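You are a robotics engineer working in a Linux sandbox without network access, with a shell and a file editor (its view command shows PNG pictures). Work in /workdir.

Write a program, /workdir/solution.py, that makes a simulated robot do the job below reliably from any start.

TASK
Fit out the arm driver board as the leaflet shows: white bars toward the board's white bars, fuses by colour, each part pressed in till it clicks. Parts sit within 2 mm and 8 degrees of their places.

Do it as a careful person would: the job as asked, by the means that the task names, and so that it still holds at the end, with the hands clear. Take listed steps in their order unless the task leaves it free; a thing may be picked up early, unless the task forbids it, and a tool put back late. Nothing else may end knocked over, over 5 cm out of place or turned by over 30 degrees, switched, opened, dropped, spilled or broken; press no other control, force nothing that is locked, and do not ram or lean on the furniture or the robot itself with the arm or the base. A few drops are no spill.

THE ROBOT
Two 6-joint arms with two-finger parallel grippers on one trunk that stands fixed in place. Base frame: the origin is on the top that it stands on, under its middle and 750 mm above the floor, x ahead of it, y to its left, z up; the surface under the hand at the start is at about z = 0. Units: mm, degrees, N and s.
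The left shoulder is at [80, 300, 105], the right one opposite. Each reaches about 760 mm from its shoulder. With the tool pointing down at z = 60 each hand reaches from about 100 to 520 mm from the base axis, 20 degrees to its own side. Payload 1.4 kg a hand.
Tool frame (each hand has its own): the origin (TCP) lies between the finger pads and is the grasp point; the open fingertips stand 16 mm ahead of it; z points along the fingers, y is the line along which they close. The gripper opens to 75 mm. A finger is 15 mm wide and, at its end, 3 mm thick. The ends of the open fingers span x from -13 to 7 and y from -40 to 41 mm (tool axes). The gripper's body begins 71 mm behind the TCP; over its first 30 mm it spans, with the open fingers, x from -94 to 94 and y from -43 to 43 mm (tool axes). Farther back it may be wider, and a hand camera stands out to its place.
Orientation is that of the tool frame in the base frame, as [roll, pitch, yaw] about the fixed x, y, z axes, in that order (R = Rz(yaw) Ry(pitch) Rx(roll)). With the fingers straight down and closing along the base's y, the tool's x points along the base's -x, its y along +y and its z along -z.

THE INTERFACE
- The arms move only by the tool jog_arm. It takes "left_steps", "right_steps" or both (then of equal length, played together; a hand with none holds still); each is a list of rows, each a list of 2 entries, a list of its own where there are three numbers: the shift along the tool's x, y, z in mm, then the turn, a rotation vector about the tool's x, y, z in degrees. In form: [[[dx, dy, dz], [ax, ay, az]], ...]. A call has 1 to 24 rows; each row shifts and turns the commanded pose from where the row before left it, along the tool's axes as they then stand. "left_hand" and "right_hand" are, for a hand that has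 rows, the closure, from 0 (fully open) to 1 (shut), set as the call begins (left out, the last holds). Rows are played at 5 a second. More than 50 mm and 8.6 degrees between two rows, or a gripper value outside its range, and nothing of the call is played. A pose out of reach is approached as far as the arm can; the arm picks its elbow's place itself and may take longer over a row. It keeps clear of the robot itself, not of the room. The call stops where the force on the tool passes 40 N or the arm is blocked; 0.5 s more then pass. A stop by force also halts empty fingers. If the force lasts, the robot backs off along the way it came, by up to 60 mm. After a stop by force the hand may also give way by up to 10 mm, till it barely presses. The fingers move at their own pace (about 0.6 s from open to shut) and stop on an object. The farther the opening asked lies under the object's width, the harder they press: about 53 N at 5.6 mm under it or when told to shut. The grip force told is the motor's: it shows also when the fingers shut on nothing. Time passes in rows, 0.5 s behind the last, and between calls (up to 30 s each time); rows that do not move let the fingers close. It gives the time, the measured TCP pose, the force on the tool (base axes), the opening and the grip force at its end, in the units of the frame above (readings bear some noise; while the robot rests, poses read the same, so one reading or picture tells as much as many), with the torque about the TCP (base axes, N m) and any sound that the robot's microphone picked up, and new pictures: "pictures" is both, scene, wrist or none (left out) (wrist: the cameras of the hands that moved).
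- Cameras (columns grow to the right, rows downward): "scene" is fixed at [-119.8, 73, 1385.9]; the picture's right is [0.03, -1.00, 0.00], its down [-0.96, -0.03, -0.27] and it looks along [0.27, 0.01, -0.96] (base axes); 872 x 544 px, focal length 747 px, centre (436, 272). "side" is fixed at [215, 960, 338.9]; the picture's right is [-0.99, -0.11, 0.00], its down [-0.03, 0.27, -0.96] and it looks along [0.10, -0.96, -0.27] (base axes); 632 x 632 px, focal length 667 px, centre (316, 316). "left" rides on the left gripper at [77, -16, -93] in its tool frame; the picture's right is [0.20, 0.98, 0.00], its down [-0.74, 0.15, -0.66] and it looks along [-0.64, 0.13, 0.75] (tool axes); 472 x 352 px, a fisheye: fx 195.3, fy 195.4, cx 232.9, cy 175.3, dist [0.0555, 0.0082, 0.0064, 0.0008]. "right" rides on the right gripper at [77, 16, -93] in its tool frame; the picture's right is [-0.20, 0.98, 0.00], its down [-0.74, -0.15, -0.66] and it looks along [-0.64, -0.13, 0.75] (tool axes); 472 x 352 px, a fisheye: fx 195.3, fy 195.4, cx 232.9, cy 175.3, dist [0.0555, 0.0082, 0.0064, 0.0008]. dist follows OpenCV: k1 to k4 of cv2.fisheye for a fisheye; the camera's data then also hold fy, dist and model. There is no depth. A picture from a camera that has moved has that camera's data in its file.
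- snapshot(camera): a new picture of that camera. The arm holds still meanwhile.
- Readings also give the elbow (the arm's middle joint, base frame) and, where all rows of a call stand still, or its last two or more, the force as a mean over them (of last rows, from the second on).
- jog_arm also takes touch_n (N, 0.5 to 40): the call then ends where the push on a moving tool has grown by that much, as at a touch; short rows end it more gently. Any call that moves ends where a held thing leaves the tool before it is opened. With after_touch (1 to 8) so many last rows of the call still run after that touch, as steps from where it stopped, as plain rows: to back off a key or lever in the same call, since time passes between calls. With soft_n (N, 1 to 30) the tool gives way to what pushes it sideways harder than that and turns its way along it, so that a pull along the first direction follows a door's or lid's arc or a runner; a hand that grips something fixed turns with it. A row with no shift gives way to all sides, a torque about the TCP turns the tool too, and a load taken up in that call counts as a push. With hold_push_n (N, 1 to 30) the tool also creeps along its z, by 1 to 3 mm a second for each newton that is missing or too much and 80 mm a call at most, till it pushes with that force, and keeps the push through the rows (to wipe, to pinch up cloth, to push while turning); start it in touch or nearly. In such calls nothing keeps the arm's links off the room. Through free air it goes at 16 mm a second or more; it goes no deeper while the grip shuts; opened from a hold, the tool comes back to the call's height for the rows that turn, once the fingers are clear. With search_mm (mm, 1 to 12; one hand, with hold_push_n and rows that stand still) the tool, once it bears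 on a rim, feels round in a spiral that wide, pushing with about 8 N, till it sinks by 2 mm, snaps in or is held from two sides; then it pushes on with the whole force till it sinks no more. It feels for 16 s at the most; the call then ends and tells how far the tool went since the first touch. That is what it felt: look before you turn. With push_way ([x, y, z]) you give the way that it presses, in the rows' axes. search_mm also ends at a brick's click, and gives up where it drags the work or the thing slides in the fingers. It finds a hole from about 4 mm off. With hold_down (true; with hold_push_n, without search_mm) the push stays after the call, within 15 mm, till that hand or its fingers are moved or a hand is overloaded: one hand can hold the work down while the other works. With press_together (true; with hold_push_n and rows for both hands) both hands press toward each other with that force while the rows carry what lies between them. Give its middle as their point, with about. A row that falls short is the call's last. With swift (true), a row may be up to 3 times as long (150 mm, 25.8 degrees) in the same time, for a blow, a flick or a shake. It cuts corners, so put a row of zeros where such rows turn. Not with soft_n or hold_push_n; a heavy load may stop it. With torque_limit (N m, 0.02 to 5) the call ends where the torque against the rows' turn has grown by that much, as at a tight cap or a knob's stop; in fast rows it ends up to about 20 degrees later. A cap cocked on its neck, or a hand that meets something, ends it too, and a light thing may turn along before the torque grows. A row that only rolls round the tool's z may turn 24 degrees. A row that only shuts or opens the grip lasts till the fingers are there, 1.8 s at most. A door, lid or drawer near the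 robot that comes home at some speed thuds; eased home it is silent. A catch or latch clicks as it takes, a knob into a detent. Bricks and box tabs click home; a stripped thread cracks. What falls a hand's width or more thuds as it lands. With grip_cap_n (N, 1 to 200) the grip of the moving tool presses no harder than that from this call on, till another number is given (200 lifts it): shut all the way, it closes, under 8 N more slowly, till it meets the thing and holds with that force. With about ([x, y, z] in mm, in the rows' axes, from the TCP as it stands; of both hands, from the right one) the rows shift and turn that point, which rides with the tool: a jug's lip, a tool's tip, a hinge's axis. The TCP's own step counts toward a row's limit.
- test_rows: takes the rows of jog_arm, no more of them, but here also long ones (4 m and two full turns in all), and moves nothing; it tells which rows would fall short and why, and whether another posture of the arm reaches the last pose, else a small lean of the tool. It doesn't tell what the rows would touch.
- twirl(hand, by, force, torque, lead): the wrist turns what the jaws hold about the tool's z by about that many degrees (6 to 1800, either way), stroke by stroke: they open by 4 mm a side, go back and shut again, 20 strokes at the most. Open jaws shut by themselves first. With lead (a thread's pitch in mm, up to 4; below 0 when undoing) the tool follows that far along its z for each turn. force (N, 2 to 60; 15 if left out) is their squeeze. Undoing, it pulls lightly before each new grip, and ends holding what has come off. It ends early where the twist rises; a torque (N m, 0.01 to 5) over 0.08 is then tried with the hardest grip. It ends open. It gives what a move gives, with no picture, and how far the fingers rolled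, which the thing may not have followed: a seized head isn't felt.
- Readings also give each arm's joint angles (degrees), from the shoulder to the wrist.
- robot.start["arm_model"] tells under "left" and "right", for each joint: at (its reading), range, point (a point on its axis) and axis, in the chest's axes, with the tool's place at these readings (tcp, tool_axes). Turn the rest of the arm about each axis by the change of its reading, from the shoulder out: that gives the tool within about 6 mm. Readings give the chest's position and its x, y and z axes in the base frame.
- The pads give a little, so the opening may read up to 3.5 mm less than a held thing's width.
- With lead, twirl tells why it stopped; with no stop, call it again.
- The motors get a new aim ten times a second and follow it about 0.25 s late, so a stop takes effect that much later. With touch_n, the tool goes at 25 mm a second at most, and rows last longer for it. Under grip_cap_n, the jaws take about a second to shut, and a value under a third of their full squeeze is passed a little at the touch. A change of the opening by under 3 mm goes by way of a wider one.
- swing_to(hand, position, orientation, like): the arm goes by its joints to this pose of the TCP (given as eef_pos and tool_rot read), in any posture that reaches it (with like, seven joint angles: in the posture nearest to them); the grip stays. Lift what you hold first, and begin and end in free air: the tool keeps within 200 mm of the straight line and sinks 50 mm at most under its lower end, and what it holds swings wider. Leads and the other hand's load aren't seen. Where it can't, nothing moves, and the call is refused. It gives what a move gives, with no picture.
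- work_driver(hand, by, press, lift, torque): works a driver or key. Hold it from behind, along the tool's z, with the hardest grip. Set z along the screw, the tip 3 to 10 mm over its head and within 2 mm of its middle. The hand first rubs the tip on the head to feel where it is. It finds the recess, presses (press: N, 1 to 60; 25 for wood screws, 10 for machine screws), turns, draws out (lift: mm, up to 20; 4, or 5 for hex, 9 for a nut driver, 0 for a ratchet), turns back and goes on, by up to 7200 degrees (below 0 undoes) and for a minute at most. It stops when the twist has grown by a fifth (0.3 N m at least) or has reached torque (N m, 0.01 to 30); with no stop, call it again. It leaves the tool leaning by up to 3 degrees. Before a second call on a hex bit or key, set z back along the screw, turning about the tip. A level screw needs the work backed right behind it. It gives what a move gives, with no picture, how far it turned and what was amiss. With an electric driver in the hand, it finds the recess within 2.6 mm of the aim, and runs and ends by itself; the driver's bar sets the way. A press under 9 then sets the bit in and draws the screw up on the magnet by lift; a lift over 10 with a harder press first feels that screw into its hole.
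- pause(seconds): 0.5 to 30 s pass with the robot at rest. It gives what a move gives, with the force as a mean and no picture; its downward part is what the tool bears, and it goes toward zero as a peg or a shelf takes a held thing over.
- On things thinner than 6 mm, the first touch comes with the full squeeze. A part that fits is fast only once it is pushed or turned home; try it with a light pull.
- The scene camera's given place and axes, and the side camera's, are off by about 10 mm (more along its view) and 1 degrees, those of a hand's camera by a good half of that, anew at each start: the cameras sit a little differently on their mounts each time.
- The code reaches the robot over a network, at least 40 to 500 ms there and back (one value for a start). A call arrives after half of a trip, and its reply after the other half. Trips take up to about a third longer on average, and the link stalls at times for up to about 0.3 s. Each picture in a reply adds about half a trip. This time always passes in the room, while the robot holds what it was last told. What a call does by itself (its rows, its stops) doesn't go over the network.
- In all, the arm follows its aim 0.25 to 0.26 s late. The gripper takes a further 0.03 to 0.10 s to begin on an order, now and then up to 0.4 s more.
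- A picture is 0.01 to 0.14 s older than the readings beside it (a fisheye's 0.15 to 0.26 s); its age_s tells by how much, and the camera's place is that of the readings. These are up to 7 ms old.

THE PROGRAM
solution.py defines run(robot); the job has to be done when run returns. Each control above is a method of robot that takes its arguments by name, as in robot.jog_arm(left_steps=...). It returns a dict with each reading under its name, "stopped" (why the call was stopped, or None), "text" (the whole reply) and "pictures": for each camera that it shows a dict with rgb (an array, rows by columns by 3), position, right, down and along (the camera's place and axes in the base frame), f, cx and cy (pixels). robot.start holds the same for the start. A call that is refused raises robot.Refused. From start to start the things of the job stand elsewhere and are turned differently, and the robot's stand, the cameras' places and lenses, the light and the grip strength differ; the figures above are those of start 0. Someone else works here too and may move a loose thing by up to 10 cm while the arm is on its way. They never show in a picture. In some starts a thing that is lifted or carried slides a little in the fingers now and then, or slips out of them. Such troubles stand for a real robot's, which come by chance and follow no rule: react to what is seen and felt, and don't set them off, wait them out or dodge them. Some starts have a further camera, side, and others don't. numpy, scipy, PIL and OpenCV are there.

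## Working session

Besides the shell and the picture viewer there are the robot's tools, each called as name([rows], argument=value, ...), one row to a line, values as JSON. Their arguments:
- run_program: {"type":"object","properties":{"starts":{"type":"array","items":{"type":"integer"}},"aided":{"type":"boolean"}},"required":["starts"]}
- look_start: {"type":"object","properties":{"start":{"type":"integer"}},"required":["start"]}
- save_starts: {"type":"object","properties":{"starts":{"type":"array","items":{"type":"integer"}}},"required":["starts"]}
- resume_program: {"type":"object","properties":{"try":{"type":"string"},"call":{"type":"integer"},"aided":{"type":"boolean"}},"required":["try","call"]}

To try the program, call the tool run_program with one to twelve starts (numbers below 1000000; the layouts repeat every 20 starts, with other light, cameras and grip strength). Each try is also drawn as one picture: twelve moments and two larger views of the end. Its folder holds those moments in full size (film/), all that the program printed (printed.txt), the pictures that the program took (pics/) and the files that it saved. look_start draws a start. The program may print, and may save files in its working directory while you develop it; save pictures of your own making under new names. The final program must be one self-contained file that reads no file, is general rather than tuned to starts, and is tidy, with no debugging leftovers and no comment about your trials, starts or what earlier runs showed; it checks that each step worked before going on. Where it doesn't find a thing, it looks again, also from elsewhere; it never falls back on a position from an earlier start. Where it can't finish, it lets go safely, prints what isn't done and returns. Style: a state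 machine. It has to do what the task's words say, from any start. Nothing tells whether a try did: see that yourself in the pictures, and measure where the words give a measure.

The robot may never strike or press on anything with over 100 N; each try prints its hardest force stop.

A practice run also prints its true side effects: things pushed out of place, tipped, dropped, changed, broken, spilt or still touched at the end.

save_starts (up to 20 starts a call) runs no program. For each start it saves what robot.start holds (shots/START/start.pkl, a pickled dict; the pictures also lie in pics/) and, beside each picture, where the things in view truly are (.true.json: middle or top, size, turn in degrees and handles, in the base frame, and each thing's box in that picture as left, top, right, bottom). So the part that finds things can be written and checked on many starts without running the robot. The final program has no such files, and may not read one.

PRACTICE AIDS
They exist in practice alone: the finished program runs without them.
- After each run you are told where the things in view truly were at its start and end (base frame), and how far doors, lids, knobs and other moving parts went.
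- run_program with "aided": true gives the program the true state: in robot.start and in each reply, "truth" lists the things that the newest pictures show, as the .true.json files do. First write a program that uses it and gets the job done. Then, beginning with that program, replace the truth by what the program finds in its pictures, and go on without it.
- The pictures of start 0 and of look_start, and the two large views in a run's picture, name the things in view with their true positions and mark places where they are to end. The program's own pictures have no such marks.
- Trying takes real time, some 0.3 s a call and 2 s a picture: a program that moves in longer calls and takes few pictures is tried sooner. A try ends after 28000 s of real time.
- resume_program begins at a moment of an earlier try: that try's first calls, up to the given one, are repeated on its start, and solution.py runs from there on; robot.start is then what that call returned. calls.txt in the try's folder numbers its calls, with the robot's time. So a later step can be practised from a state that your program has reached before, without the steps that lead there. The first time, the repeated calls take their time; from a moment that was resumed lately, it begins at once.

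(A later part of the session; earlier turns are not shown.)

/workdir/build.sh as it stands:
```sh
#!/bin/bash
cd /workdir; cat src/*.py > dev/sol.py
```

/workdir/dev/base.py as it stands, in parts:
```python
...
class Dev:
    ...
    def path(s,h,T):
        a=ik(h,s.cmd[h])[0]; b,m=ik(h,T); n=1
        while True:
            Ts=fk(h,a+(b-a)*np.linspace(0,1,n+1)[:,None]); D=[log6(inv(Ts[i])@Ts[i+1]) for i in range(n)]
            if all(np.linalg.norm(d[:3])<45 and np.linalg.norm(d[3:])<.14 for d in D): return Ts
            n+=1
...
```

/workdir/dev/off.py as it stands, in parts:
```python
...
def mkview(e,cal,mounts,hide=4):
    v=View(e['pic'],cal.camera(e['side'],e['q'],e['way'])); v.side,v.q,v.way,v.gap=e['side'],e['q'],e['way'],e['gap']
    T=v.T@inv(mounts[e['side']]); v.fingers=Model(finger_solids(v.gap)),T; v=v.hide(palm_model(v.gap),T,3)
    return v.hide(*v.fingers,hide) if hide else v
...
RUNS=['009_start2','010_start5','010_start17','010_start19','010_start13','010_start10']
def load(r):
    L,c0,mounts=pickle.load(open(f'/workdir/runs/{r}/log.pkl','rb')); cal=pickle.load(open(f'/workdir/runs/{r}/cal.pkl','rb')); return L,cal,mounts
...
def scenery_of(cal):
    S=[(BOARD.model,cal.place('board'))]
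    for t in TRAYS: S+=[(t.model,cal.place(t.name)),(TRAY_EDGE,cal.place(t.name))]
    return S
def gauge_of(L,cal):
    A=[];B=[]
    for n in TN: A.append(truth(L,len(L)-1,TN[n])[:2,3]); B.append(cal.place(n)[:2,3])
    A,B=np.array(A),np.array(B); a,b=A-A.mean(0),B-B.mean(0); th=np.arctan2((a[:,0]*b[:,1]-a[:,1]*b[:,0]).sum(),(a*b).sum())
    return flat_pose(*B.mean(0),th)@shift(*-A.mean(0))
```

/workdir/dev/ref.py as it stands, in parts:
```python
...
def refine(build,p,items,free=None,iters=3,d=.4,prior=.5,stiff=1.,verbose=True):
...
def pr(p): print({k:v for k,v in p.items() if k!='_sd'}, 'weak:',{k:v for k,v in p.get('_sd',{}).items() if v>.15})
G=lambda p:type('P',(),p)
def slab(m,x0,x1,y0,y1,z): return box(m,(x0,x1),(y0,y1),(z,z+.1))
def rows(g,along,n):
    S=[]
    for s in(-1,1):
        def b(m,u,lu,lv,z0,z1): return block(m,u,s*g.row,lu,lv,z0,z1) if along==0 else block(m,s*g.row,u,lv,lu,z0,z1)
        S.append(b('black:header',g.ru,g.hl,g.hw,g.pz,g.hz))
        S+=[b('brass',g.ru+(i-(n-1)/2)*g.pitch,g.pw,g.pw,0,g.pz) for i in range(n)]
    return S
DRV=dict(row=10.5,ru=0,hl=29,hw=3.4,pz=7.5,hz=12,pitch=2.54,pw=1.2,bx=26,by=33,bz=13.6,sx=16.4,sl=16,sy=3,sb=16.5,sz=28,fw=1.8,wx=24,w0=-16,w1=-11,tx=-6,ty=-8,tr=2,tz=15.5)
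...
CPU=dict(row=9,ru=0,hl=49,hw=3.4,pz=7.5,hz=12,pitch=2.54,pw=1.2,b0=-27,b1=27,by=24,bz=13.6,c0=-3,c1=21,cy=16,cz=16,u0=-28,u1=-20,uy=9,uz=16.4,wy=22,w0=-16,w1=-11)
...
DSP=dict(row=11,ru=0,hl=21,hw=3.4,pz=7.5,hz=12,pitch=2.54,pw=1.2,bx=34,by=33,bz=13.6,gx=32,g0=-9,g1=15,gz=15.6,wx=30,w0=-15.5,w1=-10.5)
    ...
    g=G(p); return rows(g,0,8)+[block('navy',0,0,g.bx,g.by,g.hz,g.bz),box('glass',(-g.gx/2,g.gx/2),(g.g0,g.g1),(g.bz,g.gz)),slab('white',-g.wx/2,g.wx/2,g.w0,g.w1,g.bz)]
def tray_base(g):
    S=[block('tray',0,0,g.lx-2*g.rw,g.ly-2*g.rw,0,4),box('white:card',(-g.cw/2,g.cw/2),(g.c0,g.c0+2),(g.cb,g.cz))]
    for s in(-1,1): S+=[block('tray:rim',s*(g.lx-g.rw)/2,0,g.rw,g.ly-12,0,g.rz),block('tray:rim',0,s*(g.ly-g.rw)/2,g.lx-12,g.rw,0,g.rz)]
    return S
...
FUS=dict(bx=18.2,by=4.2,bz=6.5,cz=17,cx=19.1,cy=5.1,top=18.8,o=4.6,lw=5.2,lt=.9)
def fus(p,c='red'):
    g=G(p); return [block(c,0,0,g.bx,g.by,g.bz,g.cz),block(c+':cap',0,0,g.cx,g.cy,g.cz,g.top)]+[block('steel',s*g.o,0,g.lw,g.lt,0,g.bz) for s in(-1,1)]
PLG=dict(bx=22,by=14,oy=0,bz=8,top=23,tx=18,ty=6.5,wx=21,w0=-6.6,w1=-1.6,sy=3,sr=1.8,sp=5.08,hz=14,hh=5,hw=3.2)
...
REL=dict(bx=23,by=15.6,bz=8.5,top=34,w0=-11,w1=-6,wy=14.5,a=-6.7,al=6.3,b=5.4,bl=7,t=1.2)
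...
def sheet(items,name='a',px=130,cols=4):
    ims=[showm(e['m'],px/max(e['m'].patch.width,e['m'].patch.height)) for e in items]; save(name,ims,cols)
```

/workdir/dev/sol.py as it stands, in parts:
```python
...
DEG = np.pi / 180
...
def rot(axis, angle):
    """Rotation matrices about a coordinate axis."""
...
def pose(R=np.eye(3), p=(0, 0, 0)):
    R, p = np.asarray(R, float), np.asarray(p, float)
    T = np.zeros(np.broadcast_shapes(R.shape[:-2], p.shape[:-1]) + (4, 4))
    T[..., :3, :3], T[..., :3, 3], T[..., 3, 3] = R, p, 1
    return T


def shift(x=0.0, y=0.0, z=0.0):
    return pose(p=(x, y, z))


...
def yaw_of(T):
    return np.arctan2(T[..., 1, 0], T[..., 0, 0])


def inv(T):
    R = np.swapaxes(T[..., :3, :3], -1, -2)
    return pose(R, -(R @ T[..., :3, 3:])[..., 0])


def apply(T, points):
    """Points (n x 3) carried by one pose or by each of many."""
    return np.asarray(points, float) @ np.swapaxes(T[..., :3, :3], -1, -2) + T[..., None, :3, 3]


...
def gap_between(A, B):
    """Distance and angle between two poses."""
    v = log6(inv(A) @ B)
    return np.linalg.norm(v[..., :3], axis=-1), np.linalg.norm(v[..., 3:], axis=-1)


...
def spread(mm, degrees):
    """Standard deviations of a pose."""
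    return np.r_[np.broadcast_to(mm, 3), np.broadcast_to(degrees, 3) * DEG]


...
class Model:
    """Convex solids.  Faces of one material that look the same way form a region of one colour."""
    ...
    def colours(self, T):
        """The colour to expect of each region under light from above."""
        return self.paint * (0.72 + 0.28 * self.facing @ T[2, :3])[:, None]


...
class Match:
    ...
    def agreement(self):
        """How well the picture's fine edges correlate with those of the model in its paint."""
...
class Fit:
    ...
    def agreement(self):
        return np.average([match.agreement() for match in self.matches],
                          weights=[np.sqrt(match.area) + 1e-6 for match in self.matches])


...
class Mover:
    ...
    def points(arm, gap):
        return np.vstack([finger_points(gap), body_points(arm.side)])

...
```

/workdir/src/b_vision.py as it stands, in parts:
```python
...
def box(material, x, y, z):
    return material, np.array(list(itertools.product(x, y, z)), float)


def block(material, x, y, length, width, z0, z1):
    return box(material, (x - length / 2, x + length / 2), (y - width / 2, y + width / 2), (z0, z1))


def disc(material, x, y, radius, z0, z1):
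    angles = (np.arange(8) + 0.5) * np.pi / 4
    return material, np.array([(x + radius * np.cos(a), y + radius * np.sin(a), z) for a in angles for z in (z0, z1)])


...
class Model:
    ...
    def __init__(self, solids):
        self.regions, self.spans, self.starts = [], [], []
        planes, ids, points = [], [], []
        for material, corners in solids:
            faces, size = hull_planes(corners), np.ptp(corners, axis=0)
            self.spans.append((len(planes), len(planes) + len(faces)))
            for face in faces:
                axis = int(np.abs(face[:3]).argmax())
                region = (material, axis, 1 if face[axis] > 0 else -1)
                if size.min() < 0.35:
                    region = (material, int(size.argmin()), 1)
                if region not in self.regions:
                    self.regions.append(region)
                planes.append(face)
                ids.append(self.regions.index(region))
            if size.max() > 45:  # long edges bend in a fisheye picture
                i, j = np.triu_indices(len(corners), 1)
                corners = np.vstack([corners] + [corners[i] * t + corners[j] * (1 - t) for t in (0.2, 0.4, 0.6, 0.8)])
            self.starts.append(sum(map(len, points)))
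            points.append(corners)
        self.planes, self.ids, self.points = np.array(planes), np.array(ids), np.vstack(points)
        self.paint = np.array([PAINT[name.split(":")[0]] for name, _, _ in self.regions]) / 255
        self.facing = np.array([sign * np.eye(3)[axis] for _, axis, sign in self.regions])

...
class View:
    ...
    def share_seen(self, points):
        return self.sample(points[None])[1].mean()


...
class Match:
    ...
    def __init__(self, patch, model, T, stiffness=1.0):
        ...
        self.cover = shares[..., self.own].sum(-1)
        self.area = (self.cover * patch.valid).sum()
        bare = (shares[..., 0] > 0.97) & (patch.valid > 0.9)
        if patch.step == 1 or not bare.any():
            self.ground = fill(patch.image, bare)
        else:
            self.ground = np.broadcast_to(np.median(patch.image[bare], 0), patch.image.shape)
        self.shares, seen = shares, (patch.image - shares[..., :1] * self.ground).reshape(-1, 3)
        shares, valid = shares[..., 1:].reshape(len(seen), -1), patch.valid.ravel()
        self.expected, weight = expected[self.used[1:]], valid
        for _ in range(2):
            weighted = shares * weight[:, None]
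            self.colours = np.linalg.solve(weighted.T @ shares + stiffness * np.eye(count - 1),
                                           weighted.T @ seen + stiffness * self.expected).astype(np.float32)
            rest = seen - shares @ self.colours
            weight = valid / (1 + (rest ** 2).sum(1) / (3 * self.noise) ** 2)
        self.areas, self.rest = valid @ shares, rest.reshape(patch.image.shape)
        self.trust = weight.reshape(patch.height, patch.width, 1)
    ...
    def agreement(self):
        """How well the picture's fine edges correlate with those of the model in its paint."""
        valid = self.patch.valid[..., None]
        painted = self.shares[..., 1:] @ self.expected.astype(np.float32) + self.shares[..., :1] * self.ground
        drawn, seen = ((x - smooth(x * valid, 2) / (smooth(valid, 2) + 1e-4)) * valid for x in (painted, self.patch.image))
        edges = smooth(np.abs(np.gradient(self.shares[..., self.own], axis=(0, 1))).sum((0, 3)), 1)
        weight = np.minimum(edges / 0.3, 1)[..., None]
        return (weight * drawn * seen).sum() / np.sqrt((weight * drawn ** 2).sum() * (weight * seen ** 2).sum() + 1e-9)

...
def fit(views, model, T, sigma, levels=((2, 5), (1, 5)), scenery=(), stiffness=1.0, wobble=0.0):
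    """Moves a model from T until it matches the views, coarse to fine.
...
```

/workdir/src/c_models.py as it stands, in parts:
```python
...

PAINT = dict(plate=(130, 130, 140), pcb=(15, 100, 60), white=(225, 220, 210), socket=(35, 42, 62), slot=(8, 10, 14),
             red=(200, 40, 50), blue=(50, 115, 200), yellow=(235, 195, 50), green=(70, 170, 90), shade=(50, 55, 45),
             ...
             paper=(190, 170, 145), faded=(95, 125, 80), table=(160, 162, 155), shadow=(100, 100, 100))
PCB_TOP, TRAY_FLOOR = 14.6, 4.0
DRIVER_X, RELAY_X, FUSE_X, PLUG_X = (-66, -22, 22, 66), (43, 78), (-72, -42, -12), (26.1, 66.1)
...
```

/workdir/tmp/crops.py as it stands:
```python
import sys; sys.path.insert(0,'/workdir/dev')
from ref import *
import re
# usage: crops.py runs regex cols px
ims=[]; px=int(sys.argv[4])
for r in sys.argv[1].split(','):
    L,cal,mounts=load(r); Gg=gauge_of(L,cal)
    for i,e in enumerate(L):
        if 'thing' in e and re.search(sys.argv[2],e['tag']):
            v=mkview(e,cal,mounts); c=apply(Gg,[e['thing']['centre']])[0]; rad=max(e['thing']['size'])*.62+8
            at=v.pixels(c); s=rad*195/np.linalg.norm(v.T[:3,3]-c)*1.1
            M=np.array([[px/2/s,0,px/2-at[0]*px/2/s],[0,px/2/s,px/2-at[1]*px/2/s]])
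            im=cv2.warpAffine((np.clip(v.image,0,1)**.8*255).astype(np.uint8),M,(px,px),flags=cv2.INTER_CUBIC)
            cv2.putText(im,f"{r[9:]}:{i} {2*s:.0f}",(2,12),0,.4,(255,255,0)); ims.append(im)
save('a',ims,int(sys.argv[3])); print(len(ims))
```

View /workdir/tmp/a.png

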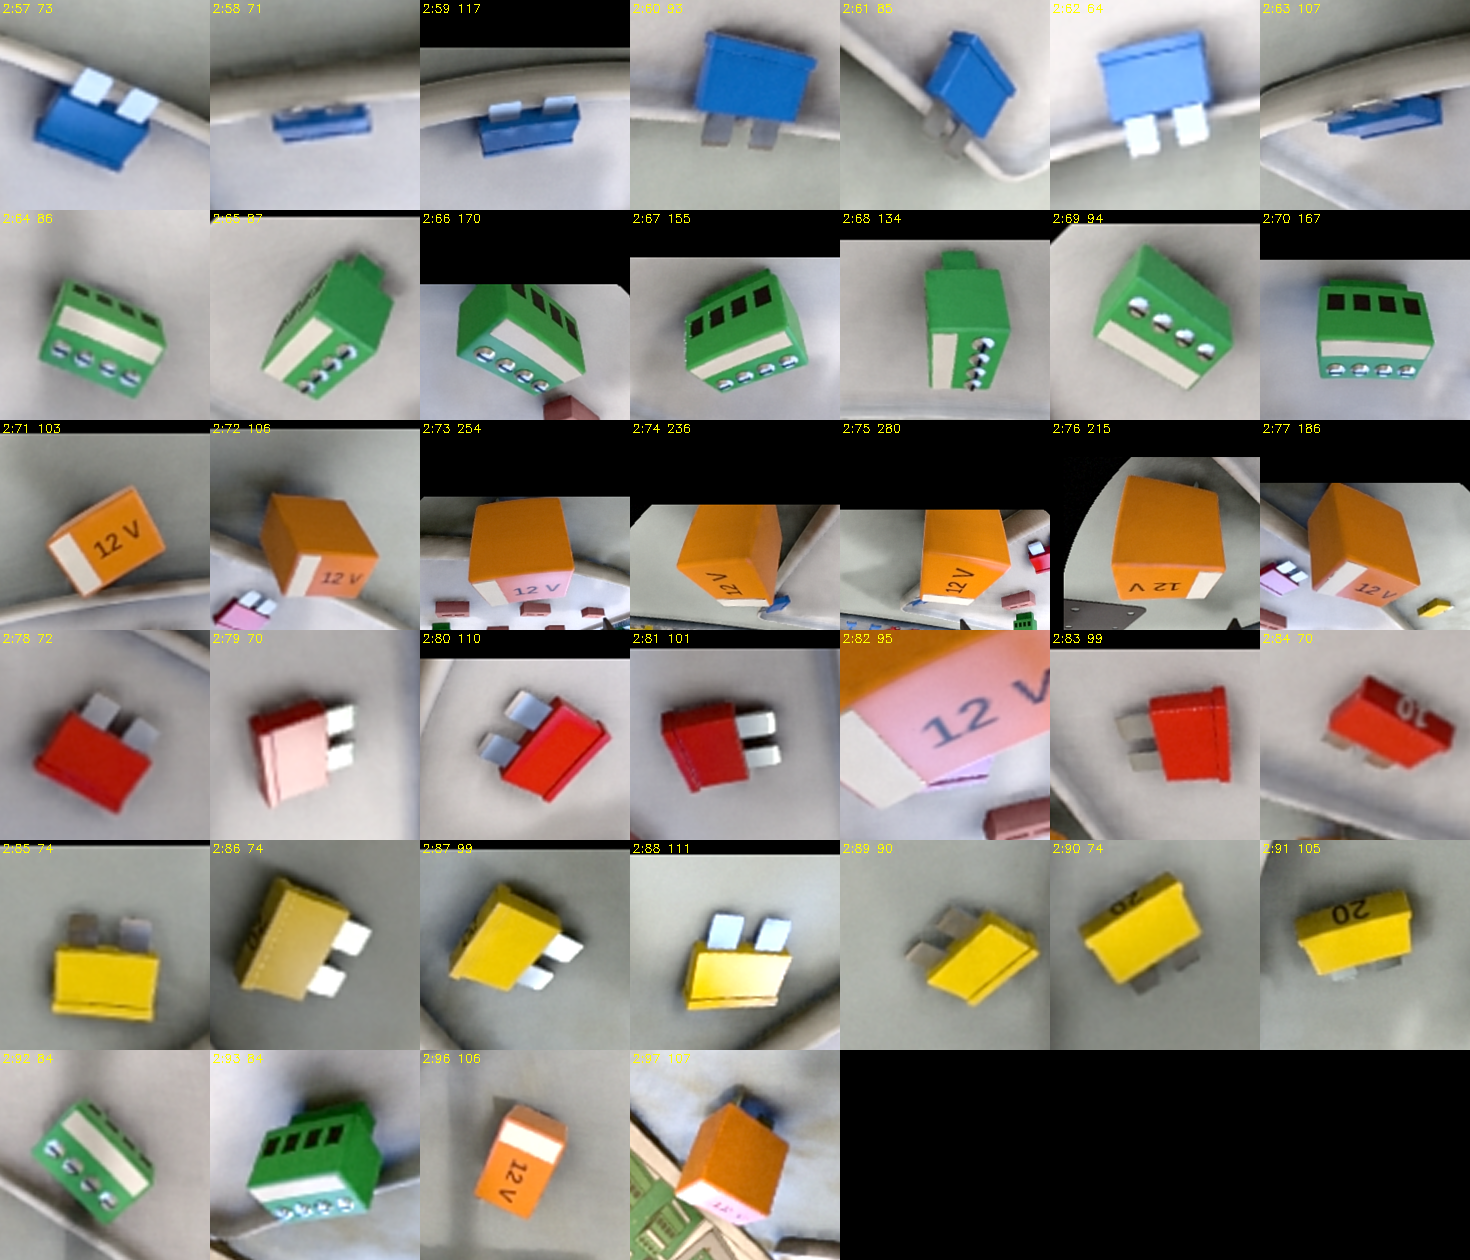

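```bash
cd /workdir; export OMP_NUM_THREADS=1 OPENBLAS_NUM_THREADS=1; cat > tmp/g2.py <<'EOF'
import sys; sys.path.insert(0,'/workdir/dev')
from ref import *
PAINT.update(red=(190,25,25),blue=(35,95,185),yellow=(215,180,25),green=(50,150,65),orange=(205,115,25),glass=(20,20,25),navy=(40,75,150),brass=(110,80,25),white=(220,210,200))
K={'driver':(drv,DRV),'processor':(cpu,CPU),'display':(dsp,DSP),'relay':(rel,REL),'terminal':(plg,PLG),'red fuse':(fus,FUS),'blue fuse':(lambda p:fus(p,'blue'),FUS),'yellow fuse':(lambda p:fus(p,'yellow'),FUS)}
out=[]
for r in RUNS:
  L,cal,mounts=load(r); Gg=gauge_of(L,cal); S=scenery_of(cal)
  for k,(b,p) in K.items():
    so=b(p); M=Model(so); groups={}; cen=(M.points.min(0)+M.points.max(0))/2
    for i,e in enumerate(L):
        if 'thing' in e and k in e['tag']: groups.setdefault(tuple(e['thing']['centre']),[]).append(i)
    for c,es in groups.items():
        t=L[es[0]]['thing']; V=[mkview(L[i],cal,mounts) for i in es]; a=t['tilt']*DEG
        Rs=[np.eye(3)] if t['tilt']<9 else [rot(0,a),rot(0,-a),rot(1,a),rot(1,-a)]
        if 9<=t['tilt'] and k=='relay': Rs=[rot(2,y*np.pi/2)@R for R in Rs for y in range(4)]
        F=[]
        for R in Rs:
            R=rot(2,t['yaw']*DEG)@R; T=Gg@pose(R,np.array(c)-R@cen)
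            for dx,dy in ((0,0),(4,0),(-4,0),(0,4),(0,-4)):
                F.append(fit(V[:2],M,shift(dx,dy)@T,spread(4,4),((2,6),(1,6)),S[1:],2,.6))
        f=max(F,key=lambda f:f.agreement); f=fit(V,M,f.T,spread(4,6),((1,8),),S[1:],2,.6); T=inv(Gg)@f.T
        print(r[9:],k,c,t['yaw'],t['tilt'],'|',apply(T,[cen])[0]-c,'yaw %.0f tilt %.0f'%(yaw_of(T)/DEG,np.arccos(T[2,2])/DEG),'ag',np.array([m.agreement() for m in f.matches[:3]]),flush=True)
        out.append(dict(run=r,kind=k,c=c,t=t,idx=es,T=f.T,Ts=[m.T for m in f.matches]))
pickle.dump(out,open('tmp/groups.pkl','wb'))
EOF
time python tmp/g2.py
```

```text
2 driver (337.0, 58.0, 12.0) -91.0 106 | [-0.1   0.78 -0.37] yaw 90 tilt 106 ag [ 0.27  0.2  -0.25]
2 driver (260.0, 193.0, 19.0) 169.0 6 | [-0.25 -0.53 -1.17] yaw 169 tilt 5 ag [0.4  0.43]
2 driver (311.0, 299.0, 18.0) -180.0 0 | [-0.02  0.15  0.06] yaw -179 tilt 5 ag [0.28 0.31]
2 driver (180.0, -68.0, 14.0) -137.0 0 | [ 0.94 -1.36  1.29] yaw -139 tilt 2 ag [0.19 0.37]
2 processor (476.0, 144.0, 12.0) -119.0 0 | [-0.23  0.7  -1.16] yaw -118 tilt 1 ag [0.65 0.69 0.36]
2 display (422.0, 348.0, 13.0) -17.0 4 | [-2.26  1.18 -0.3 ] yaw -16 tilt 5 ag [0.75 0.59 0.67]
2 relay (191.0, -355.0, 17.0) 115.0 0 | [ 3.    1.11 -0.49] yaw 115 tilt 1 ag [ 0.73  0.76 -0.  ]
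2 relay (480.0, -14.0, 17.0) 120.0 0 | [ 0.6   1.79 -2.14] yaw 120 tilt 0 ag [0.81 0.67]
2 terminal (326.0, -397.0, 16.0) -90.0 0 | [ 3.55  0.23 -3.84] yaw -89 tilt 1 ag [0.69 0.7  0.21]
2 terminal (444.0, -206.0, 16.0) -13.0 0 | [ 1.44  2.19 -3.3 ] yaw -12 tilt 1 ag [0.6  0.58]
2 red fuse (235.0, -342.0, 6.0) 83.0 87 | [2.85 0.27 1.02] yaw 83 tilt 86 ag [0.82 0.37 0.36]
2 blue fuse (217.0, -427.0, 11.0) 90.0 116 | [2.99 0.09 1.3 ] yaw 90 tilt 115 ag [0.7  0.45 0.48]
2 yellow fuse (185.0, -250.0, 2.0) 38.0 87 | [ 2.63 -1.69 -7.44] yaw 38 tilt 85 ag [0.2  0.14 0.18]
5 driver (434.0, 216.0, 18.0) -46.0 0 | [  0.5    3.4  -15.19] yaw -46 tilt 5 ag [-0.48  0.11]
5 driver (231.0, 295.0, 18.0) -16.0 0 | [  1.18   2.74 -13.65] yaw -16 tilt 1 ag [ 0.53 -0.08]
5 driver (287.0, 304.0, 18.0) 90.0 180 | [-0.4   0.39 -0.88] yaw 91 tilt 178 ag [0.6  0.57]
5 driver (379.0, 420.0, 18.0) 10.0 0 | [-1.72  0.32 -1.66] yaw 10 tilt 5 ag [0.3  0.43]
5 processor (269.0, 401.0, 12.0) -104.0 0 | [-1.77  2.37 -0.67] yaw -103 tilt 6 ag [0.72 0.71]
5 display (493.0, 309.0, 8.0) 24.0 0 | [ 0.71  1.95 -1.19] yaw 23 tilt 1 ag [0.7  0.55]
5 relay (122.0, -165.0, 17.0) -124.0 0 | [ 3.31 -1.76 -0.67] yaw -124 tilt 1 ag [0.69 0.46]
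5 relay (394.0, -117.0, 21.0) 163.0 0 | [ 2.98 -0.67 -0.98] yaw 164 tilt 1 ag [0.79 0.61]
5 terminal (424.0, -272.0, 16.0) -8.0 0 | [ 3.07 -0.25 -1.02] yaw -8 tilt 8 ag [0.51 0.31]
5 terminal (102.0, -39.0, 12.0) -138.0 0 | [ 0.2   2.08 -1.35] yaw -138 tilt 3 ag [0.51 0.78]
5 red fuse (206.0, -288.0, 6.0) 91.0 87 | [ 3.34 -1.14  2.18] yaw 91 tilt 87 ag [0.77 0.73]
5 blue fuse (208.0, -352.0, 6.0) -180.0 87 | [ 1.79 -0.93  1.23] yaw -179 tilt 88 ag [0.69 0.32]
5 yellow fuse (241.0, -170.0, 6.0) -55.0 87 | [ 0.56 -0.18  1.74] yaw -55 tilt 86 ag [0.62 0.48]
17 driver (251.0, 91.0, 19.0) 136.0 5 | [ 3.35  1.87 -8.95] yaw 138 tilt 8 ag [-0.17  0.39]
17 driver (179.0, 187.0, 14.0) 15.0 0 | [-2.21  0.8  -3.01] yaw 16 tilt 3 ag [-0.02  0.48]
17 driver (538.0, 265.0, 12.0) -7.0 106 | [-5.65 -1.07  0.91] yaw 170 tilt 109 ag [0.28 0.51]
17 driver (426.0, -44.0, 14.0) -33.0 0 | [ 0.86  1.33 -5.93] yaw -33 tilt 9 ag [0.52 0.34]
17 processor (257.0, 286.0, 13.0) -78.0 3 | [-3.75 -0.12 -0.1 ] yaw -78 tilt 1 ag [0.5  0.75]
17 display (424.0, 288.0, 12.0) -25.0 0 | [  6.07   7.1  -13.57] yaw -26 tilt 13 ag [0.06 0.02]
17 relay (441.0, -459.0, 21.0) 156.0 0 | [ 3.72  0.94 -1.06] yaw 156 tilt 1 ag [0.67 0.55]
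17 relay (467.0, -285.0, 12.0) -50.0 90 | [  7.05  -0.76 -10.59] yaw 43 tilt 90 ag [0.35 0.37]
17 terminal (430.0, -275.0, 16.0) -23.0 0 | [ 1.58  1.16 -3.09] yaw -22 tilt 2 ag [0.78 0.81]
17 terminal (476.0, -150.0, 12.0) 14.0 0 | [ 0.31  1.79 -3.02] yaw 14 tilt 2 ag [0.83 0.69]
17 red fuse (230.0, -370.0, 6.0) -119.0 87 | [ 0.78 -1.37  1.37] yaw -119 tilt 90 ag [0.8  0.67]
17 blue fuse (271.0, -494.0, 6.0) -61.0 87 | [ 2.49 -1.26  0.68] yaw -60 tilt 89 ag [0.82 0.72]
17 yellow fuse (239.0, -320.0, 6.0) 158.0 87 | [ 2.93 -0.43 -0.32] yaw 157 tilt 86 ag [0.59 0.78]
19 driver (398.0, 113.0, 18.0) -174.0 0 | [-3.03 -0.55 -1.44] yaw -174 tilt 4 ag [-0.2   0.44]
19 driver (471.0, 141.0, 18.0) 157.0 0 | [  0.53   4.21 -13.93] yaw 158 tilt 1 ag [-0.46  0.18]
19 driver (387.0, 201.0, 19.0) -45.0 5 | [  5.68   4.41 -15.09] yaw -45 tilt 4 ag [-0.05  0.54]
19 driver (473.0, -161.0, 14.0) -51.0 0 | [ 1.46  2.51 -8.22] yaw -50 tilt 3 ag [0.56 0.24]
19 processor (155.0, 93.0, 8.0) 102.0 0 | [-2.33 -0.35 -0.08] yaw 105 tilt 3 ag [0.57 0.22]
19 display (309.0, 295.0, 12.0) -162.0 0 | [-2.    0.57 -0.67] yaw -161 tilt 2 ag [0.8  0.64]
19 relay (242.0, -496.0, 21.0) -52.0 0 | [ 3.94 -3.08 -1.03] yaw -52 tilt 1 ag [0.71 0.65]
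19 relay (332.0, -328.0, 21.0) 0.0 0 | [ 0.94  1.46 -2.1 ] yaw 0 tilt 1 ag [0.74 0.78]
19 terminal (437.0, -356.0, 16.0) 13.0 0 | [ 2.68  2.12 -4.73] yaw 13 tilt 1 ag [0.66 0.69]
19 terminal (416.0, -20.0, 12.0) 26.0 0 | [-1.9   2.18 -6.51] yaw 27 tilt 3 ag [-0.13  0.28]
19 red fuse (173.0, -359.0, 2.0) 15.0 87 | [ 2.61 -0.21  1.07] yaw 15 tilt 87 ag [0.86 0.73]
19 blue fuse (201.0, -421.0, 7.0) -104.0 122 | [ 2.2  -1.75  1.02] yaw -105 tilt 118 ag [0.64 0.59]
19 yellow fuse (234.0, -308.0, 6.0) -76.0 87 | [ 1.12 -1.07  1.09] yaw -76 tilt 88 ag [0.79 0.61]
13 driver (384.0, 82.0, 18.0) -66.0 0 | [-1.29  0.34 -7.35] yaw -65 tilt 4 ag [0.57 0.34]
13 driver (180.0, 101.0, 14.0) 42.0 0 | [ 2.62  0.27 -3.24] yaw 42 tilt 11 ag [-0.03 -0.11]
13 driver (328.0, 289.0, 18.0) 25.0 0 | [-2.28  1.54 -0.74] yaw 23 tilt 1 ag [0.2  0.56]
13 driver (167.0, -82.0, 14.0) 131.0 0 | [  4.75   3.47 -12.53] yaw 136 tilt 8 ag [0.25 0.32]
13 processor (260.0, 143.0, 13.0) -12.0 6 | [-1.5  -0.76 -2.18] yaw -12 tilt 7 ag [0.56 0.42]
13 display (465.0, 297.0, 12.0) -90.0 0 | [-2.28  2.18  1.65] yaw -89 tilt 1 ag [0.69 0.85]
13 relay (373.0, -489.0, 21.0) -165.0 0 | [ 2.65 -4.5  -8.55] yaw -170 tilt 8 ag [0.   0.03]
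13 relay (390.0, -477.0, 21.0) -161.0 0 | [ 2.23  0.64 -2.59] yaw -161 tilt 1 ag [0.79 0.78]
13 relay (206.0, -389.0, 19.0) 0.0 35 | [ -2.6   -4.05 -15.83] yaw -166 tilt 29 ag [0.17 0.16]
13 relay (218.0, -388.0, 19.0) 4.0 35 | [ 1.32 -1.83 -0.06] yaw 5 tilt 28 ag [0.6  0.77]
13 terminal (129.0, -136.0, 12.0) 95.0 0 | [ 0.6   0.27 -1.84] yaw 95 tilt 0 ag [0.65 0.78]
13 terminal (224.0, -92.0, 12.0) -36.0 0 | [-0.03 -0.08 -1.92] yaw -35 tilt 3 ag [0.74 0.83]
13 red fuse (299.0, -409.0, 6.0) 93.0 87 | [ 0.27  0.96 -6.72] yaw 99 tilt 101 ag [0.79 0.  ]
13 red fuse (310.0, -403.0, 6.0) 97.0 87 | [2.84 0.06 0.84] yaw 97 tilt 86 ag [0.89 0.72]
13 blue fuse (237.0, -446.0, 6.0) -153.0 87 | [ -1.25  -1.55 -11.13] yaw 80 tilt 92 ag [ 0.59 -0.03]
13 blue fuse (251.0, -443.0, 6.0) -149.0 87 | [ 2.78 -0.99  1.16] yaw -148 tilt 89 ag [0.   0.56]
13 yellow fuse (252.0, -271.0, 6.0) 113.0 87 | [4.4  2.95 1.47] yaw 117 tilt 89 ag [0.71 0.82]
13 yellow fuse (256.0, -267.0, 6.0) 117.0 87 | [ 1.04 -0.97  0.73] yaw 117 tilt 85 ag [0.73 0.61]
10 driver (307.0, 30.0, 18.0) -18.0 0 | [ 1.11 -4.16 -4.06] yaw -20 tilt 6 ag [0.   0.32]
10 driver (177.0, 108.0, 14.0) 161.0 0 | [-0.76 -0.8  -0.18] yaw 161 tilt 1 ag [0.26 0.29]
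10 driver (309.0, 126.0, 18.0) -28.0 0 | [ 0.59  2.67 -4.25] yaw -28 tilt 5 ag [0.   0.77]
10 driver (319.0, 194.0, 19.0) 126.0 5 | [0.14 6.28 3.74] yaw 123 tilt 0 ag [0.57 0.19]
10 processor (396.0, 151.0, 12.0) 134.0 0 | [ 4.57 -5.88 -1.8 ] yaw 132 tilt 8 ag [0.89 0.  ]
10 display (458.0, 142.0, 12.0) -80.0 0 | [ 8.74 -0.38 -6.32] yaw -81 tilt 2 ag [0.24 0.01]
10 relay (386.0, -584.0, 21.0) -163.0 0 | [ 2.99 -1.42 -4.53] yaw -163 tilt 1 ag [0.8  0.79]
10 relay (431.0, -266.0, 17.0) -40.0 0 | [ 0.18  0.65 -2.96] yaw -40 tilt 1 ag [0.83 0.83]
10 terminal (241.0, -441.0, 16.0) -100.0 0 | [ 1.07 -0.19 -1.95] yaw -99 tilt 4 ag [0.81 0.84]
10 terminal (176.0, -352.0, 12.0) -179.0 0 | [ 2.71  3.01 -9.56] yaw -178 tilt 11 ag [0.89 0.78]
10 red fuse (230.0, -494.0, 6.0) 27.0 87 | [ 5.84 -7.9  -3.71] yaw 27 tilt 96 ag [0.91 0.82]
10 blue fuse (275.0, -596.0, 6.0) -102.0 87 | [-3.92  1.06  3.44] yaw 65 tilt 105 ag [0.54 0.71]
10 yellow fuse (288.0, -439.0, 6.0) 76.0 87 | [-1.86  0.8  -2.47] yaw 125 tilt 83 ag [0.89 0.  ]
real	1m4.542s
user	1m4.397s
sys	0m0.128s
```

```bash
cd /workdir; export OMP_NUM_THREADS=1 OPENBLAS_NUM_THREADS=1; python tmp/crops.py 009_start2,010_start5,010_start17,010_start19 'driver' 8 180
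```

```text
37
```

View /workdir/tmp/a.png

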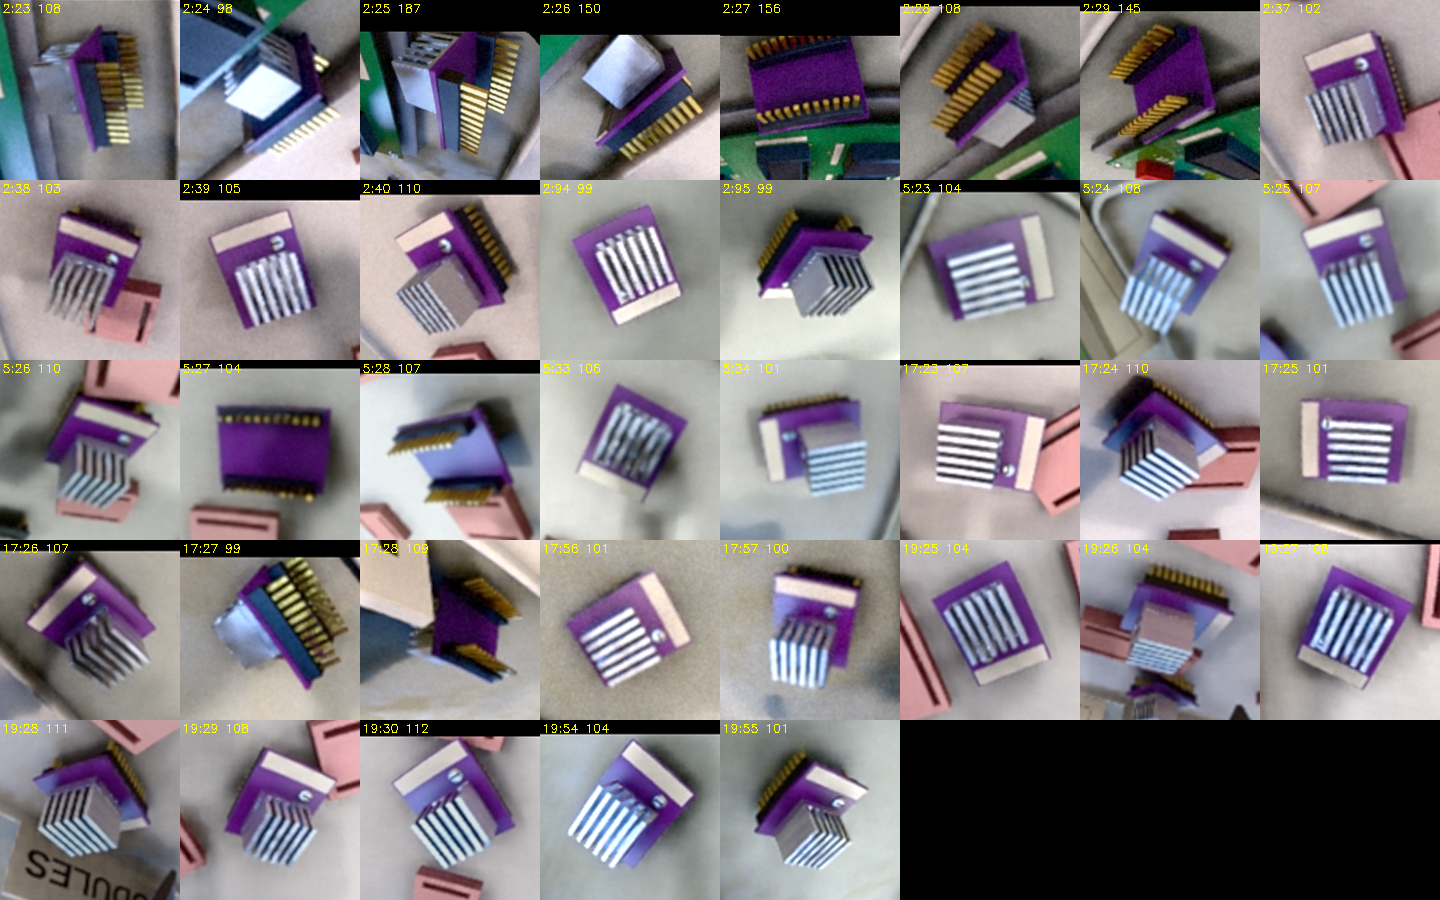

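```bash
cd /workdir; export OMP_NUM_THREADS=1 OPENBLAS_NUM_THREADS=1; python - <<'EOF'
import re
s=open('src/b_vision.py').read()
s=s.replace("""        self.facing = np.array(""","""        self.rough = np.array([name.endswith(":rough") for name, _, _ in self.regions], np.float32)
        self.facing = np.array(""")
s=s.replace("""        shares, valid = shares[..., 1:].reshape(len(seen), -1), patch.valid.ravel()
""","""        self.valid = patch.valid * (1 - 0.9 * shares[..., self.own] @ model.rough[self.used[self.own] - len(patch.colours)])
        shares, valid = shares[..., 1:].reshape(len(seen), -1), self.valid.ravel()
""")
s=s.replace("""        weight = np.minimum(edges / 0.3, 1)[..., None]
""","""        weight = (np.minimum(edges / 0.3, 1) * self.valid ** 2)[..., None]
""")
open('src/b_vision.py','w').write(s)
s=open('src/c_models.py').read()
a=s.index('PAINT = dict('); b=s.index('PCB_TOP, TRAY')
s=s[:a]+'''PAINT = dict(plate=(130, 130, 140), pcb=(15, 100, 60), white=(220, 210, 200), socket=(35, 42, 62), slot=(8, 10, 14),
             red=(190, 30, 35), blue=(40, 100, 190), yellow=(220, 185, 35), green=(55, 155, 75), shade=(50, 55, 45),
             text=(120, 160, 140), steel=(190, 195, 205), brass=(100, 75, 30), purple=(85, 35, 130),
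             alu=(150, 155, 165), black=(25, 25, 28), orange=(205, 115, 25), glass=(25, 28, 36), navy=(40, 75, 150),
             finger=(25, 24, 24), pink=(210, 140, 150), tray=(200, 195, 200), slate=(35, 45, 70),
             paper=(190, 170, 145), faded=(95, 125, 80), table=(160, 162, 155), shadow=(100, 100, 100))
'''+s[b:]
open('src/c_models.py','w').write(s)
s=open('dev/ref.py').read()
a=s.index('def rows(g'); b=s.index('def tray_base')
s=s[:a]+'''def rows(g,along):
    S=[]
    for s in(-1,1):
        def b(m,lu,lv,z0,z1): return block(m,0,s*g.row,lu,lv,z0,z1) if along==0 else block(m,s*g.row,0,lv,lu,z0,z1)
        S+=[b('black',g.hl,g.hw,g.pz,g.hz),b('brass:rough',g.pl,g.pw,0,g.pz)]
    return S
DRV=dict(row=10.5,hl=29,hw=3.4,pz=7.5,hz=12,pl=27,pw=1.6,bx=26,by=33,bz=13.6,sx=16.4,sl=16,sy=3,sz=28,wx=24,w0=-16,w1=-11,tx=6,ty=-8,tr=2,tz=15.5)
def drv(p):
    g=G(p); return rows(g,1)+[block('purple',0,0,g.bx,g.by,g.hz,g.bz),block('alu:rough',0,g.sy,g.sx,g.sl,g.bz,g.sz),slab('white',-g.wx/2,g.wx/2,g.w0,g.w1,g.bz),disc('steel',g.tx,g.ty,g.tr,g.bz,g.tz)]
CPU=dict(row=9,hl=49,hw=3.4,pz=7.5,hz=12,pl=47,pw=1.6,b0=-27.5,b1=27.5,by=24,bz=13.6,c0=-3,c1=21,cy=16,cz=16,u0=-28,u1=-20,uy=9,uz=16.4,wy=22,w0=-16,w1=-11)
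def cpu(p):
    g=G(p); return rows(g,0)+[box('slate',(g.b0,g.b1),(-g.by/2,g.by/2),(g.hz,g.bz)),box('steel',(g.c0,g.c1),(-g.cy/2,g.cy/2),(g.bz,g.cz)),box('steel:usb',(g.u0,g.u1),(-g.uy/2,g.uy/2),(g.bz,g.uz)),slab('white',g.w0,g.w1,-g.wy/2,g.wy/2,g.bz)]
DSP=dict(row=11,hl=21,hw=3.4,pz=7.5,hz=12,pl=19.5,pw=1.6,bx=34,by=33,bz=13.6,gx=32,g0=-9,g1=15,gz=15.6,wx=30,w0=-15.5,w1=-10.5)
def dsp(p):
    g=G(p); return rows(g,0)+[block('navy',0,0,g.bx,g.by,g.hz,g.bz),box('glass',(-g.gx/2,g.gx/2),(g.g0,g.g1),(g.bz,g.gz)),slab('white',-g.wx/2,g.wx/2,g.w0,g.w1,g.bz)]
'''+s[b:]
open('dev/ref.py','w').write(s)
EOF
./build.sh; cat > tmp/g3.py <<'EOF'
import sys; sys.path.insert(0,'/workdir/dev')
from ref import *
K={'driver':(drv,DRV),'processor':(cpu,CPU),'display':(dsp,DSP),'relay':(rel,REL),'terminal':(plg,PLG),'red fuse':(fus,FUS),'blue fuse':(lambda p:fus(p,'blue'),FUS),'yellow fuse':(lambda p:fus(p,'yellow'),FUS)}
GR=pickle.load(open('tmp/groups.pkl','rb')); DATA={r:load(r) for r in RUNS}
def items_of(k,M,least=.45):
    out=[]
    for g in GR:
        if k not in g['kind']: continue
        L,cal,mounts=DATA[g['run']]; Gg=gauge_of(L,cal); S=scenery_of(cal); cen=(M.points.min(0)+M.points.max(0))/2
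        R=(inv(Gg)@g['T'])[:3,:3]
        if g['t']['tilt']<3: R=rot(2,g['t']['yaw']*DEG)
        T=Gg@pose(R,np.array(g['c'])-R@cen)
        for i in g['idx']:
            v=mkview(L[i],cal,mounts); MM=Model(K[g['kind']][0](K[g['kind']][1]))
            F=[fit([v],MM,shift(dx,dy)@T,spread(2,2),((2,5),(1,5)),S[1:],2) for dx,dy in((0,0),(3,0),(-3,0),(0,3),(0,-3))]; f=max(F,key=lambda f:f.agreement)
            if f.agreement>least and v.share_seen(apply(f.T,M.points))>.9 and gap_between(T,f.T)[0]<12: out.append(dict(view=v,T=f.T,T0=T,scenery=S[1:],sig=spread(3,2),g=g,kind=g['kind'],ag=f.agreement))
    return out
if __name__=='__main__':
  for k in sys.argv[1:]:
    b,p=K[k if k in K else 'red fuse']; it=items_of(k,Model(b(p)),.35 if k=='driver' else .45); print(k,len(it),'ag',np.mean([e['ag'] for e in it]))
    pickle.dump(it,open(f'tmp/it_{k}.pkl','wb'))
    for e in it: e['m']=fit([e['view']],Model(K[e['kind']][0](p)),e['T'],e['sig'],((1,2),),e['scenery'],2).matches[0]
    sheet(it[:24],'a',110,4)
EOF
time python tmp/g3.py processor display relay terminal fuse driver
```

```text
processor 10 ag 0.69980115
display 14 ag 0.69492084
relay 22 ag 0.7028933
terminal 25 ag 0.6715248
fuse 36 ag 0.67645437
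driver 43 ag 0.67672044
real	0m37.851s
user	0m37.385s
sys	0m0.456s
```

View /workdir/tmp/a.png

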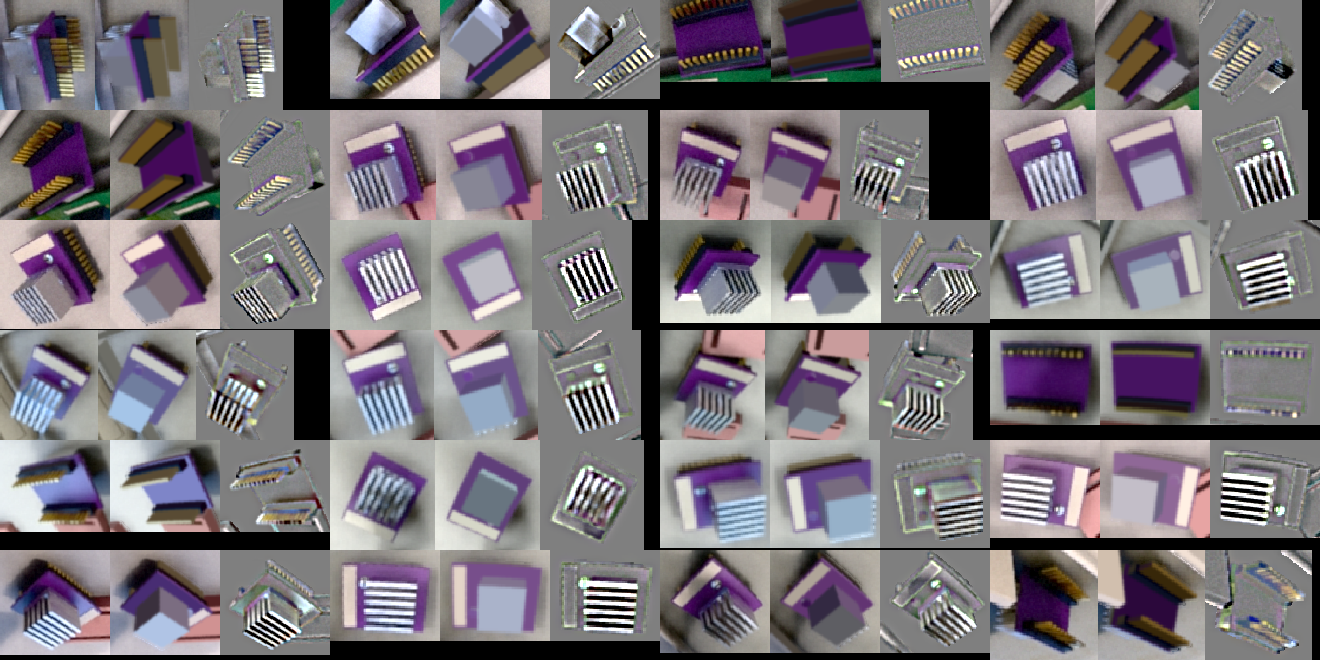

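```bash
cd /workdir; export OMP_NUM_THREADS=1 OPENBLAS_NUM_THREADS=1; sed -i 's/tx=6,ty=-8/tx=-6,ty=-8/' dev/ref.py; cat > tmp/g4.py <<'EOF'
import sys; sys.path.insert(0,'/workdir/dev')
from ref import *
K={'driver':(drv,DRV,'bx sz sx sl sy'),'processor':(cpu,CPU,'b0 b1 uz'),'display':(dsp,DSP,'bx gz'),'relay':(rel,REL,'bx top a b al bl t'),'terminal':(plg,PLG,'bx top oy'),'fuse':(fus,FUS,'cx top')}
for k in sys.argv[1:]:
    b,p,fix=K[k]; it=pickle.load(open(f'tmp/it_{k}.pkl','rb'))
    if k=='driver': fix='bx sz'
    p=refine(b,p,it,[x for x in p if x not in fix.split()],5,stiff=.3 if k=='fuse' else 2,verbose=False); print(k); pr(p); pickle.dump(p,open(f'tmp/P_{k}.pkl','wb'))
    M=Model(b(p)); cen=(M.points.min(0)+M.points.max(0))/2; E=[]
    for e in it:
        c=apply(e['T0'],[cen])[0]; d=apply(e['T'],[cen])[0]-c; u=c-e['view'].T[:3,3]; E.append((d@u/(u@u)*100,d[2]))
    print('   depth err % and z err: median',np.median(E,0),'iqr',np.subtract(*np.percentile(E,[75,25],axis=0)))
    C={}
    for e in it:
        m=e['m']; n=len(m.patch.colours)
        for j,r in enumerate(m.used[1:]):
            if r>=n and m.areas[j]>25:
                reg=M.regions[r-n]; nm=reg[0].split(':')[0] if k!='fuse' or reg[0]=='steel' else e['kind']; C.setdefault(nm,[]).append(255*m.colours[j]/(0.72+.28*M.facing[r-n]@e['T'][2,:3]))
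    for nm,c in C.items(): print('   ',nm,len(c),np.percentile(c,[20,50,80],axis=0).astype(int).tolist())
    sheet(it[:12],'s_'+k,110,4)
EOF
(python tmp/g4.py driver relay processor > tmp/o0 & python tmp/g4.py display terminal fuse > tmp/o1; wait); cat tmp/o0 tmp/o1
```

```text
driver
{'row': 10.71, 'hl': 29.21, 'hw': 3.72, 'pz': 6.76, 'hz': 11.79, 'pl': 26.32, 'pw': 1.47, 'bx': 26, 'by': 33.22, 'bz': 13.37, 'sx': 16.96, 'sl': 16.1, 'sy': 3.84, 'sz': 28, 'wx': 24.77, 'w0': -16.29, 'w1': -10.81, 'tx': -5.96, 'ty': -7.72, 'tr': 1.88, 'tz': 14.87} weak: {}
   depth err % and z err: median [ 0.52 -0.85] iqr [1.12 0.87]
    black 49 [[8, 2, 12], [16, 9, 24], [37, 29, 53]]
    brass 33 [[65, 46, 15], [86, 68, 30], [115, 93, 63]]
    purple 95 [[58, 12, 83], [76, 33, 111], [101, 54, 135]]
    alu 98 [[94, 89, 115], [123, 118, 143], [152, 160, 186]]
    white 36 [[179, 172, 161], [210, 201, 194], [239, 227, 218]]
    steel 19 [[154, 168, 197], [195, 214, 252], [261, 284, 304]]
relay
{'bx': 23, 'by': 15.92, 'bz': 8.84, 'top': 34, 'w0': -11.18, 'w1': -5.6, 'wy': 14.97, 'a': -6.7, 'al': 6.3, 'b': 5.4, 'bl': 7, 't': 1.2} weak: {}
   depth err % and z err: median [ 3.11 -1.83] iqr [0.93 2.62]
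    orange 60 [[195, 103, 16], [224, 123, 38], [255, 144, 94]]
    white 21 [[208, 194, 173], [235, 226, 216], [266, 253, 242]]
    brass 4 [[68, 54, 45], [115, 106, 99], [164, 148, 137]]
processor
{'row': 9.14, 'hl': 50.0, 'hw': 3.77, 'pz': 7.34, 'hz': 12.9, 'pl': 46.78, 'pw': 0.79, 'b0': -27.5, 'b1': 27.5, 'by': 23.38, 'bz': 13.93, 'c0': -3.73, 'c1': 19.94, 'cy': 15.92, 'cz': 16.63, 'u0': -27.09, 'u1': -18.74, 'uy': 8.35, 'uz': 16.4, 'wy': 22.31, 'w0': -15.68, 'w1': -10.28} weak: {'pl': 0.17}
   depth err % and z err: median [-0.24 -0.02] iqr [1.23 1.54]
    black 10 [[22, 15, 25], [27, 33, 50], [56, 56, 70]]
    brass 6 [[46, 37, 23], [66, 52, 34], [108, 79, 40]]
    slate 20 [[15, 21, 24], [30, 40, 59], [77, 94, 130]]
    steel 44 [[74, 91, 85], [165, 169, 190], [228, 251, 272]]
    white 10 [[190, 185, 170], [213, 206, 205], [252, 238, 225]]
display
{'row': 11.82, 'hl': 21.4, 'hw': 3.06, 'pz': 7.27, 'hz': 11.69, 'pl': 18.46, 'pw': 0.93, 'bx': 34, 'by': 32.96, 'bz': 13.69, 'gx': 32.25, 'g0': -7.84, 'g1': 14.41, 'gz': 15.6, 'wx': 30.76, 'w0': -15.87, 'w1': -10.39} weak: {'hl': 0.18, 'hw': 0.18}
   depth err % and z err: median [ 0.59 -0.96] iqr [1.11 1.23]
    navy 27 [[14, 56, 115], [31, 68, 127], [43, 78, 149]]
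    glass 30 [[-15, -9, -16], [2, 4, 9], [14, 59, 101]]
    white 14 [[206, 196, 195], [230, 217, 207], [246, 227, 222]]
    black 3 [[-5, -2, -1], [1, 0, 2], [4, 0, 6]]
    brass 3 [[68, 48, 16], [83, 61, 23], [85, 62, 25]]
terminal
{'bx': 22, 'by': 13.85, 'oy': 0, 'bz': 8.09, 'top': 23, 'tx': 18.0, 'ty': 7.12, 'wx': 20.88, 'w0': -6.52, 'w1': -2.02, 'sy': 2.85, 'sr': 1.8, 'sp': 5.14, 'hz': 13.06, 'hh': 4.65, 'hw': 3.26} weak: {}
   depth err % and z err: median [ 2.85 -1.88] iqr [1.9  1.61]
    green 85 [[13, 86, 22], [45, 136, 55], [72, 161, 91]]
    white 25 [[202, 193, 183], [221, 213, 205], [265, 249, 235]]
    steel 25 [[132, 137, 151], [147, 157, 177], [172, 189, 203]]
    black 17 [[0, 9, -2], [11, 25, 13], [39, 42, 32]]
fuse
{'bx': 18.28, 'by': 3.99, 'bz': 6.58, 'cz': 16.79, 'cx': 19.1, 'cy': 5.08, 'top': 18.8, 'o': 4.61, 'lw': 5.6, 'lt': 0.9} weak: {}
   depth err % and z err: median [-1.02  1.38] iqr [2.16 1.48]
    red fuse 49 [[94, 5, 1], [152, 20, 13], [198, 46, 50]]
    steel 51 [[72, 76, 71], [140, 139, 146], [225, 247, 262]]
    blue fuse 30 [[5, 41, 97], [17, 78, 154], [55, 101, 191]]
    yellow fuse 56 [[98, 72, 2], [165, 134, 11], [236, 192, 45]]
```

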